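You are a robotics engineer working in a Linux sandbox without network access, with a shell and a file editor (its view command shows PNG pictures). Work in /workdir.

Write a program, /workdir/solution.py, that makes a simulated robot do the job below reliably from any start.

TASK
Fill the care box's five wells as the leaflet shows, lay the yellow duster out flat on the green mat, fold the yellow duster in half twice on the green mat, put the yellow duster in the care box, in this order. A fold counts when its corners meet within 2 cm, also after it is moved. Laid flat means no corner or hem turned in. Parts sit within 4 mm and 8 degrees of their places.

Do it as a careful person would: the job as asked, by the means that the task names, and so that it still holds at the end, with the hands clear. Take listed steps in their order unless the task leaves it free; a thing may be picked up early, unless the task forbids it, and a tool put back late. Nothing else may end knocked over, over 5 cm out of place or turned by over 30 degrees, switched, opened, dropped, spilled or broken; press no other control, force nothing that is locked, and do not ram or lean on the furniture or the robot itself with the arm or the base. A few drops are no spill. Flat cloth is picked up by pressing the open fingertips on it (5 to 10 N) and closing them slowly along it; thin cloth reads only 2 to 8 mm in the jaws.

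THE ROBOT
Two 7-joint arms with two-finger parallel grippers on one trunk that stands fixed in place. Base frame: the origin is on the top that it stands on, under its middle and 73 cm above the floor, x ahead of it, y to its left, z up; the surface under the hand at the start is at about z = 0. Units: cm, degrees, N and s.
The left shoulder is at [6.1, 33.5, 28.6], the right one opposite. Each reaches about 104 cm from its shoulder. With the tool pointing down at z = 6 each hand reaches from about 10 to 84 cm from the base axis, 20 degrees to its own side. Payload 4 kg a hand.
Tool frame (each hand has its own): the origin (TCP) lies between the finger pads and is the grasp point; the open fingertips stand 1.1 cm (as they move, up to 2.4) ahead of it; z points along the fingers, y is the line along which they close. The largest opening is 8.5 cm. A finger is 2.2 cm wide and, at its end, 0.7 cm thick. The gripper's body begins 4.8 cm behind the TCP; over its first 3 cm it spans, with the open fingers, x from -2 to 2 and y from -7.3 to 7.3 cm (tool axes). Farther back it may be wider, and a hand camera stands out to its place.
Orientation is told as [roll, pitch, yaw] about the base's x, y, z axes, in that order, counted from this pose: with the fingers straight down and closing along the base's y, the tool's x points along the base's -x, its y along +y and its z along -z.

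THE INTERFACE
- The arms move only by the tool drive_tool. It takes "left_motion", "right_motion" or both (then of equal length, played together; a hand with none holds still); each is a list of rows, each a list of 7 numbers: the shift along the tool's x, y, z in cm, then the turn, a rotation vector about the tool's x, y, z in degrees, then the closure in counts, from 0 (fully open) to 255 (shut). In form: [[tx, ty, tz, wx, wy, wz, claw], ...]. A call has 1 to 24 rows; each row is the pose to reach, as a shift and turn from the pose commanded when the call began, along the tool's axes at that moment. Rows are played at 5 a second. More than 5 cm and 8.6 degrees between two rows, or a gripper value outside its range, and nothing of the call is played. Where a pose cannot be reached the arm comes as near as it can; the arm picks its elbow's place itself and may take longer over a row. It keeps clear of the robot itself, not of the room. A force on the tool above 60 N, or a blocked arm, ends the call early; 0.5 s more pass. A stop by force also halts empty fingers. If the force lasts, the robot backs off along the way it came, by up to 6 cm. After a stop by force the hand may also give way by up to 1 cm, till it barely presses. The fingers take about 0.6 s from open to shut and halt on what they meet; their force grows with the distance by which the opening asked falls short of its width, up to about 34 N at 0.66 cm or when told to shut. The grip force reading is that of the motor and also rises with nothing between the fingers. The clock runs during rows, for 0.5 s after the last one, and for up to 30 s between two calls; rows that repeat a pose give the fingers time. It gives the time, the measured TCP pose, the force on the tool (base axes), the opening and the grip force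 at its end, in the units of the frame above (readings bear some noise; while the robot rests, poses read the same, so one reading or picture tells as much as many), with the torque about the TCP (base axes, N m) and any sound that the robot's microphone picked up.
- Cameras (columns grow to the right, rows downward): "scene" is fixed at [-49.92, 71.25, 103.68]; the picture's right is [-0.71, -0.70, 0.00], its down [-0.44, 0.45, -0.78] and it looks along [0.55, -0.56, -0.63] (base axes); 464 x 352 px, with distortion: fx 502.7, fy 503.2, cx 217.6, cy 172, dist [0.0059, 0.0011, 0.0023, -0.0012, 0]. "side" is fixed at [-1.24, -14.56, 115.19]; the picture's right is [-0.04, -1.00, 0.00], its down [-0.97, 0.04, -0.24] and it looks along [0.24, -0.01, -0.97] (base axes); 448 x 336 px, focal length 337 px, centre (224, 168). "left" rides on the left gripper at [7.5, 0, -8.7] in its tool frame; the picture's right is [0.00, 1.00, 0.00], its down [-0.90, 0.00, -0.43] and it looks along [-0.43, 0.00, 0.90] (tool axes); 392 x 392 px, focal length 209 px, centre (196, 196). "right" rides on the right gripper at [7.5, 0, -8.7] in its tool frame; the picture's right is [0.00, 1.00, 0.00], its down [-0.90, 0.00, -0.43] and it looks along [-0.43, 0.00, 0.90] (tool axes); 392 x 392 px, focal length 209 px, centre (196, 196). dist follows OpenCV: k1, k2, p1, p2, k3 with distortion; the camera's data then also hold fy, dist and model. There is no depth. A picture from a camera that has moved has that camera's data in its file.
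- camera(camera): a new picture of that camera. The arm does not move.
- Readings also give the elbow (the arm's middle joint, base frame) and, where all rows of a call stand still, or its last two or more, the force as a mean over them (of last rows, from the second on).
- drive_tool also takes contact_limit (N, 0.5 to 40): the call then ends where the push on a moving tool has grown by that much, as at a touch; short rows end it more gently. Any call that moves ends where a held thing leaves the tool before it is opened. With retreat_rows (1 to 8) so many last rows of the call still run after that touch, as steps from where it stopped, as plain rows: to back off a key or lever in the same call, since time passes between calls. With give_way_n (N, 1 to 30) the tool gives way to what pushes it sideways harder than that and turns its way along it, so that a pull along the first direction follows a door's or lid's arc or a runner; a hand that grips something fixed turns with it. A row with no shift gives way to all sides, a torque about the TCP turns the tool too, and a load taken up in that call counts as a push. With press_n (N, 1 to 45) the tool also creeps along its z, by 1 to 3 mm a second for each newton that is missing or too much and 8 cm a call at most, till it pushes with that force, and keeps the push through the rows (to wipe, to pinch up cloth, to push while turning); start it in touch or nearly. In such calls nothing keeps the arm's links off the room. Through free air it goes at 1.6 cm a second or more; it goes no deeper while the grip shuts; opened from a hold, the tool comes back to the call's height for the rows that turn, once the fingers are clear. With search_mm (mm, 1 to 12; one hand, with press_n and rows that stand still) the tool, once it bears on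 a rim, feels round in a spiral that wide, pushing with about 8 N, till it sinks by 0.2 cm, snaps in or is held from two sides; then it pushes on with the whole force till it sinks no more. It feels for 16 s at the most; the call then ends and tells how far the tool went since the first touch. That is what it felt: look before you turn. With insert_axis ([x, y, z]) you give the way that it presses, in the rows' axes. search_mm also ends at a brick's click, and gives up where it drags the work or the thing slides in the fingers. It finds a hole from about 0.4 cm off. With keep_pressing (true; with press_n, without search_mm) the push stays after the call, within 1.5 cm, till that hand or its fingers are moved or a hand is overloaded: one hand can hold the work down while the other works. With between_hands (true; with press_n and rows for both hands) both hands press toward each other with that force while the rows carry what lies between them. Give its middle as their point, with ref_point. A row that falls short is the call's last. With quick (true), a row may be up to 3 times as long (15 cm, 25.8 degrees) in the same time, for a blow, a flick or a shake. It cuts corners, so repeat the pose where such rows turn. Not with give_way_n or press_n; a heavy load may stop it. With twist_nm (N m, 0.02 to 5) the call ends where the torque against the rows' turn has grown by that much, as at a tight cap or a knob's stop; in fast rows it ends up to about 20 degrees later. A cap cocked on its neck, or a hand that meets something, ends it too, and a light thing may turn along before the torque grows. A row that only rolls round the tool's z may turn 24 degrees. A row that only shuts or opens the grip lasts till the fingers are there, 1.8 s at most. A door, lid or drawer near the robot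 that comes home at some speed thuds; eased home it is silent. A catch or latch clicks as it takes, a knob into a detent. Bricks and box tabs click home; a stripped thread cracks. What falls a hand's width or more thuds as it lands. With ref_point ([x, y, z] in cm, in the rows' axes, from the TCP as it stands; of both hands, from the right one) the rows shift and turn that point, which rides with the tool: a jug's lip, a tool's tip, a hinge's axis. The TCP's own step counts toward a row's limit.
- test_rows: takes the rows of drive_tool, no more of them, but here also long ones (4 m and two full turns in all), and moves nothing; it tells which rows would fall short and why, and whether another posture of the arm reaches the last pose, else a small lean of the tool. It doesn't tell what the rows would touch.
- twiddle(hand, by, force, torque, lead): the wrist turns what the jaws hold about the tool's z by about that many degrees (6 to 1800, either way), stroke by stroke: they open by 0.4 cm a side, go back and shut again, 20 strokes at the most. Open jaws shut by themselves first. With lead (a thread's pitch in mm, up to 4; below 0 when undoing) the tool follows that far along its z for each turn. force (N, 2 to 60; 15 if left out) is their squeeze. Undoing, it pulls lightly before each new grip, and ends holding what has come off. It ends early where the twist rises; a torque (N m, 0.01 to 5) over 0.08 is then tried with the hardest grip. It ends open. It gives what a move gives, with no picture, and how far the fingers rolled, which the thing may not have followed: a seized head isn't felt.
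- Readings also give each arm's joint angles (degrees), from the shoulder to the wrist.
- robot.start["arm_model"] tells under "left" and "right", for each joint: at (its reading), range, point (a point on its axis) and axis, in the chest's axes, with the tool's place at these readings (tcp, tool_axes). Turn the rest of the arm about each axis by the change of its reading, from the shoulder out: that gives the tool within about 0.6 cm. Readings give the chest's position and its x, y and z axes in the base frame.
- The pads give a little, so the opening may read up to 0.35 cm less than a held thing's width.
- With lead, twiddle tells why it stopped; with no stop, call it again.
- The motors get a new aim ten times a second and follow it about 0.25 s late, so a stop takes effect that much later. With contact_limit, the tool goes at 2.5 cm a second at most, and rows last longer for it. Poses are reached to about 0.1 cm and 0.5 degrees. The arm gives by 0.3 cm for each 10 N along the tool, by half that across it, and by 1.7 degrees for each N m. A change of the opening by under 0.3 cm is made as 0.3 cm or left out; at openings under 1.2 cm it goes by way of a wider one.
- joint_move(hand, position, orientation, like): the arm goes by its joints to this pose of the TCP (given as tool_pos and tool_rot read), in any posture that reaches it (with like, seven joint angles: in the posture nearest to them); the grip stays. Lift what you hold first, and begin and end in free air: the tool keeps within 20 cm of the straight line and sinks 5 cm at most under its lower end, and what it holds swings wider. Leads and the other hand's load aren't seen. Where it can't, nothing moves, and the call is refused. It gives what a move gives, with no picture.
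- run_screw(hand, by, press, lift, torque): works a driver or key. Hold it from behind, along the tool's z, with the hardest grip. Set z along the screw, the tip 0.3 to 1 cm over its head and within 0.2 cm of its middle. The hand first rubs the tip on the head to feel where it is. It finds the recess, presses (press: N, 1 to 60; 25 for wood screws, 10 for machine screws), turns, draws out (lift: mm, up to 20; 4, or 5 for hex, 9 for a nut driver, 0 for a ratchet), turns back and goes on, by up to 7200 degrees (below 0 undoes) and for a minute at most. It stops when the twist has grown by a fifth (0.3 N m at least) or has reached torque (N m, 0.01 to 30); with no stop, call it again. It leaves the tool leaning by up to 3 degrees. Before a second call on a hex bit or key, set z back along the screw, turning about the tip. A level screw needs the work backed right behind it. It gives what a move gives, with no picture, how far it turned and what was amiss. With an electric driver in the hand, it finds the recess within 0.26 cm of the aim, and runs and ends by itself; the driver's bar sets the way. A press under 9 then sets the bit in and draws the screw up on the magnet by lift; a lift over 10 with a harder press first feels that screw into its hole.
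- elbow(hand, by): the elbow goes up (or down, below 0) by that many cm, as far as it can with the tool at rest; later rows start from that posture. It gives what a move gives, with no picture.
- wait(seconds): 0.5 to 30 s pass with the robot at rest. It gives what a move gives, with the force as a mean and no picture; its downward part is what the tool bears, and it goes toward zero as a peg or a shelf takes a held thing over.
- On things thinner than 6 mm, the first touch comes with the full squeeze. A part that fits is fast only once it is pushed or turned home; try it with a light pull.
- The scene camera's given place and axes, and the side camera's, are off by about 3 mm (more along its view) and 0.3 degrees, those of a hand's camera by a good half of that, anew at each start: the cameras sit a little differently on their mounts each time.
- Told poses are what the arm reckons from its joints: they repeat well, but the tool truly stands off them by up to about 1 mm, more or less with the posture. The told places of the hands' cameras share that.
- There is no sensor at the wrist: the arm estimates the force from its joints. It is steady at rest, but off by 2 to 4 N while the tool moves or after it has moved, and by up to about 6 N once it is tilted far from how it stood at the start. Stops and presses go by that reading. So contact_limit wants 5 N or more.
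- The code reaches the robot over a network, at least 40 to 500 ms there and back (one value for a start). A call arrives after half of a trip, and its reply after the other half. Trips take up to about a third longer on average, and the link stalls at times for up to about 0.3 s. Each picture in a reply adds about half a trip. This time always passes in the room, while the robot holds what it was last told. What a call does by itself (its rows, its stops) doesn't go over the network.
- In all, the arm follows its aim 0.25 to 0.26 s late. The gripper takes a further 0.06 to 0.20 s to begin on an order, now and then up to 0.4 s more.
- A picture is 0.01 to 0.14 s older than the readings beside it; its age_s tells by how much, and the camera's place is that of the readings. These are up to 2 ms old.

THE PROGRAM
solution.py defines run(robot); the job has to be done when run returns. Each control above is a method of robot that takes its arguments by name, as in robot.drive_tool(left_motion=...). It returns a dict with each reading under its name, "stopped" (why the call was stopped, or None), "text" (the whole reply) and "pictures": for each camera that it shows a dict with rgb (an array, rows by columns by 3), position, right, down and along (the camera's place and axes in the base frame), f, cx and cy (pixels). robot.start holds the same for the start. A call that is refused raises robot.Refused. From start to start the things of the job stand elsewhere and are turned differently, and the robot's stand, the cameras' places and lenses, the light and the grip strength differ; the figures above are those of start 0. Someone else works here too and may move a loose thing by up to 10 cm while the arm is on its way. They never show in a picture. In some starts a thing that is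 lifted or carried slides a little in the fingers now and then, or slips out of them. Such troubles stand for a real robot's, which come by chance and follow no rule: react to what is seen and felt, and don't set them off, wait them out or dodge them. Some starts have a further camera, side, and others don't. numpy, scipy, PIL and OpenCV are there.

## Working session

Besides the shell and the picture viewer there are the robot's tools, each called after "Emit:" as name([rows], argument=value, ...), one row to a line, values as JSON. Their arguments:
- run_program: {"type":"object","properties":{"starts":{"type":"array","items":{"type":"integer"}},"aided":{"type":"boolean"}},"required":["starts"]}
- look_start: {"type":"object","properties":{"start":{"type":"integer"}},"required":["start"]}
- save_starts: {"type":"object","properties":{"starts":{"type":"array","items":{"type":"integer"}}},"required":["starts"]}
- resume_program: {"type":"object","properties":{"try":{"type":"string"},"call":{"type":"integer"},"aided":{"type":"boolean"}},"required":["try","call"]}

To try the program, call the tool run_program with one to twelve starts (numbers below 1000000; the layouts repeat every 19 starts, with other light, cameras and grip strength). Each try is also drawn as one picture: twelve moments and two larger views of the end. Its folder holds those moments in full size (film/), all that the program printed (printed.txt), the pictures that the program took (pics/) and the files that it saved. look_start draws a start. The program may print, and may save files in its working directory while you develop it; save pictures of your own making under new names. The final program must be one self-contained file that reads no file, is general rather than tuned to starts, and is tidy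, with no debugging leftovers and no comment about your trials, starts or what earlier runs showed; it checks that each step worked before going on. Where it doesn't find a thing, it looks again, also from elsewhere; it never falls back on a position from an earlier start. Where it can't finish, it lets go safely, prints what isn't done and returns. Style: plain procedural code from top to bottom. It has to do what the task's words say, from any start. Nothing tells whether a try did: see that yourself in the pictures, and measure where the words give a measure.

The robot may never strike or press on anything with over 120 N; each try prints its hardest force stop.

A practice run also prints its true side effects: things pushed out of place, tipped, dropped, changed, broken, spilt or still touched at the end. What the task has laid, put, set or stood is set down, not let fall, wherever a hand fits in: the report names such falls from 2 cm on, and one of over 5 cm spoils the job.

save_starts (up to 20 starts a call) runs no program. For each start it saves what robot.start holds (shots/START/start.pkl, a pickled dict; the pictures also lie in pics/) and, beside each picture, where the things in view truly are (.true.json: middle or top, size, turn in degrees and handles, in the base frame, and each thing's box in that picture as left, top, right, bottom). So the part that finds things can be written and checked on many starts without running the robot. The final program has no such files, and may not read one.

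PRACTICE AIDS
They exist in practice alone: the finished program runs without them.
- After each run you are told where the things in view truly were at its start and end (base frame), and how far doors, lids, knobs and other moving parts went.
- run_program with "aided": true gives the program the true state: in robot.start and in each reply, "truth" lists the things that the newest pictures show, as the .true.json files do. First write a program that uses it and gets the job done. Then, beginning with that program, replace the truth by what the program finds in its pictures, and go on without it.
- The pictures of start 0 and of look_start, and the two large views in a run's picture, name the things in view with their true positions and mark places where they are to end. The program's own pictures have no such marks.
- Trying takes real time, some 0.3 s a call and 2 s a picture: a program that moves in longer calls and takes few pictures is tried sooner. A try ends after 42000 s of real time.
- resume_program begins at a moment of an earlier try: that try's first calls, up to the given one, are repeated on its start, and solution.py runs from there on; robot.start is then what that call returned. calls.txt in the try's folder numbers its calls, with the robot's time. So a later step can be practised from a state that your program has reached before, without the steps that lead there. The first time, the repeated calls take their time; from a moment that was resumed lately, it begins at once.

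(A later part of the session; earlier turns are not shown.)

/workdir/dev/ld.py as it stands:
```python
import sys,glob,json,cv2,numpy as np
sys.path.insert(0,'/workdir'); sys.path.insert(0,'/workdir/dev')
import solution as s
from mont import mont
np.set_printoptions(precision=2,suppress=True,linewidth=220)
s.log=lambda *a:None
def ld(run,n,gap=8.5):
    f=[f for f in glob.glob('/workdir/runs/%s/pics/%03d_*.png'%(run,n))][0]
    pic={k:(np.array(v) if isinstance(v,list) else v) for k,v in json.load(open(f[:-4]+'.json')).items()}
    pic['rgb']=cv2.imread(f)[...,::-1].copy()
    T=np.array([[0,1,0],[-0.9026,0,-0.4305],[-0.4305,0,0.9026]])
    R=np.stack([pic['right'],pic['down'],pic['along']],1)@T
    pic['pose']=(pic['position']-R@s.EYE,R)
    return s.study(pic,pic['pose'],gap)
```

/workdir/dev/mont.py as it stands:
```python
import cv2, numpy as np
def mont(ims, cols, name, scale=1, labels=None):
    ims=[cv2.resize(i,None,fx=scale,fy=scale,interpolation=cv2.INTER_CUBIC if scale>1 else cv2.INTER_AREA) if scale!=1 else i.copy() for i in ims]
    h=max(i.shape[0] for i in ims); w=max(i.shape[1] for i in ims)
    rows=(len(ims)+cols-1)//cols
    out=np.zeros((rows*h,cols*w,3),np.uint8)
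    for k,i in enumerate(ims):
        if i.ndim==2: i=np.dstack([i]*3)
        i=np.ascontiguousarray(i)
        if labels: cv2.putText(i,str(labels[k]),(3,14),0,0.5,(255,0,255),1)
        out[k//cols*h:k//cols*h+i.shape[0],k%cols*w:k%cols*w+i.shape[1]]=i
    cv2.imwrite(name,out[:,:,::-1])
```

View /workdir/v/parts070.png

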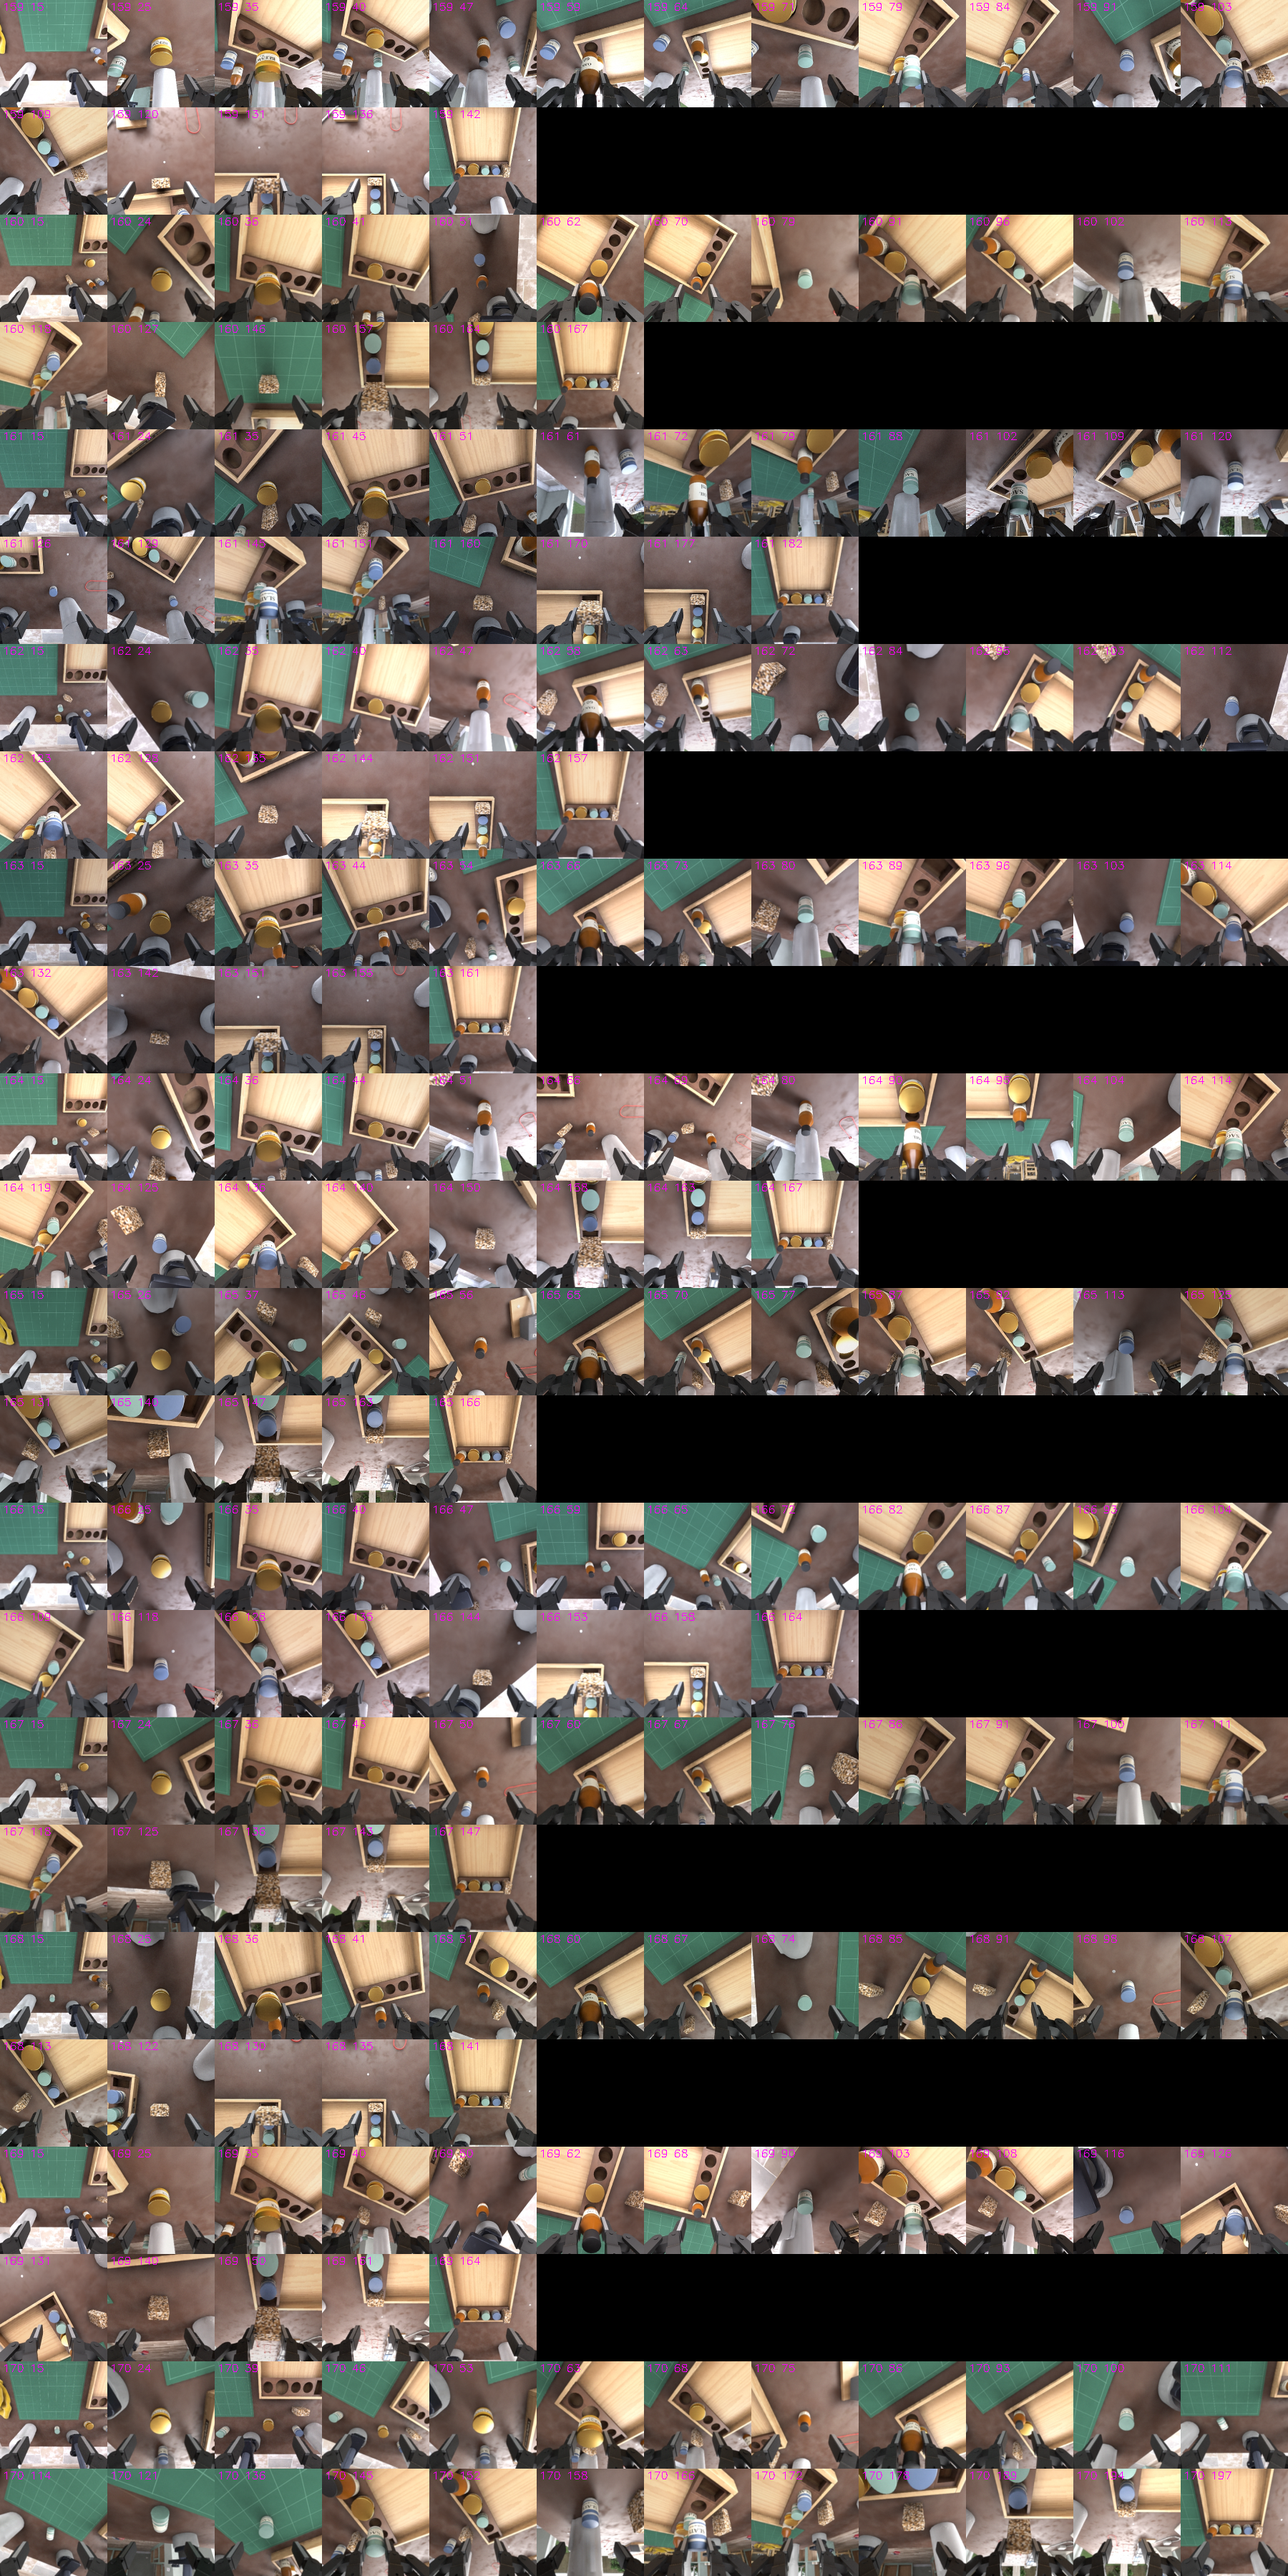

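```bash
cd /workdir/dev; python3 - <<'E'
from ld import *
L=[(164,51),(164,66),(164,80),(166,47),(166,58),(166,72),(170,24),(170,39),(170,53),(170,100),(170,111),(170,114),(170,127),(170,135)]
ims=[];lab=[]
for n,k in L:
    fs=sorted(glob.glob('/workdir/runs/070_start%d/pics/*_[lr]*.png'%n),key=lambda f:abs(int(f.split('/')[-1].split('_')[0])-k))
    ims.append(cv2.imread(fs[0])[...,::-1].copy()[:330,31:361]); lab.append('%d %s'%(n,fs[0].split('/')[-1][:3]))
mont(ims,5,'/workdir/v/a.png',1,labels=lab)
E
```

```text
(no output)
```

View /workdir/v/a.png

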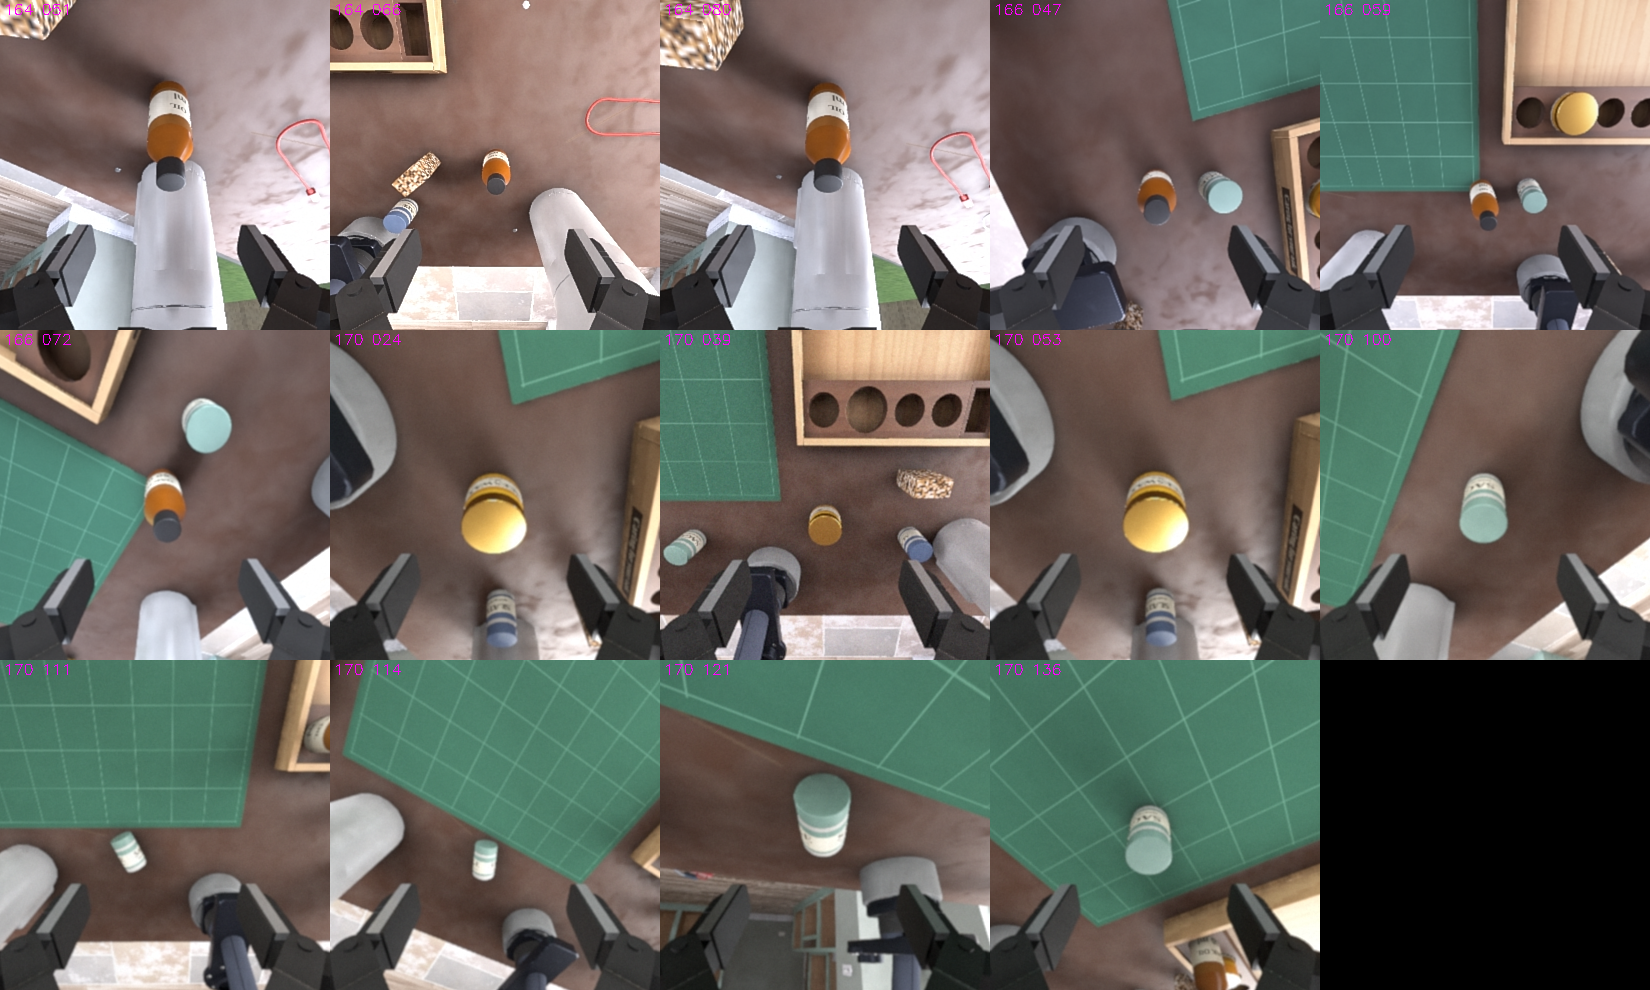

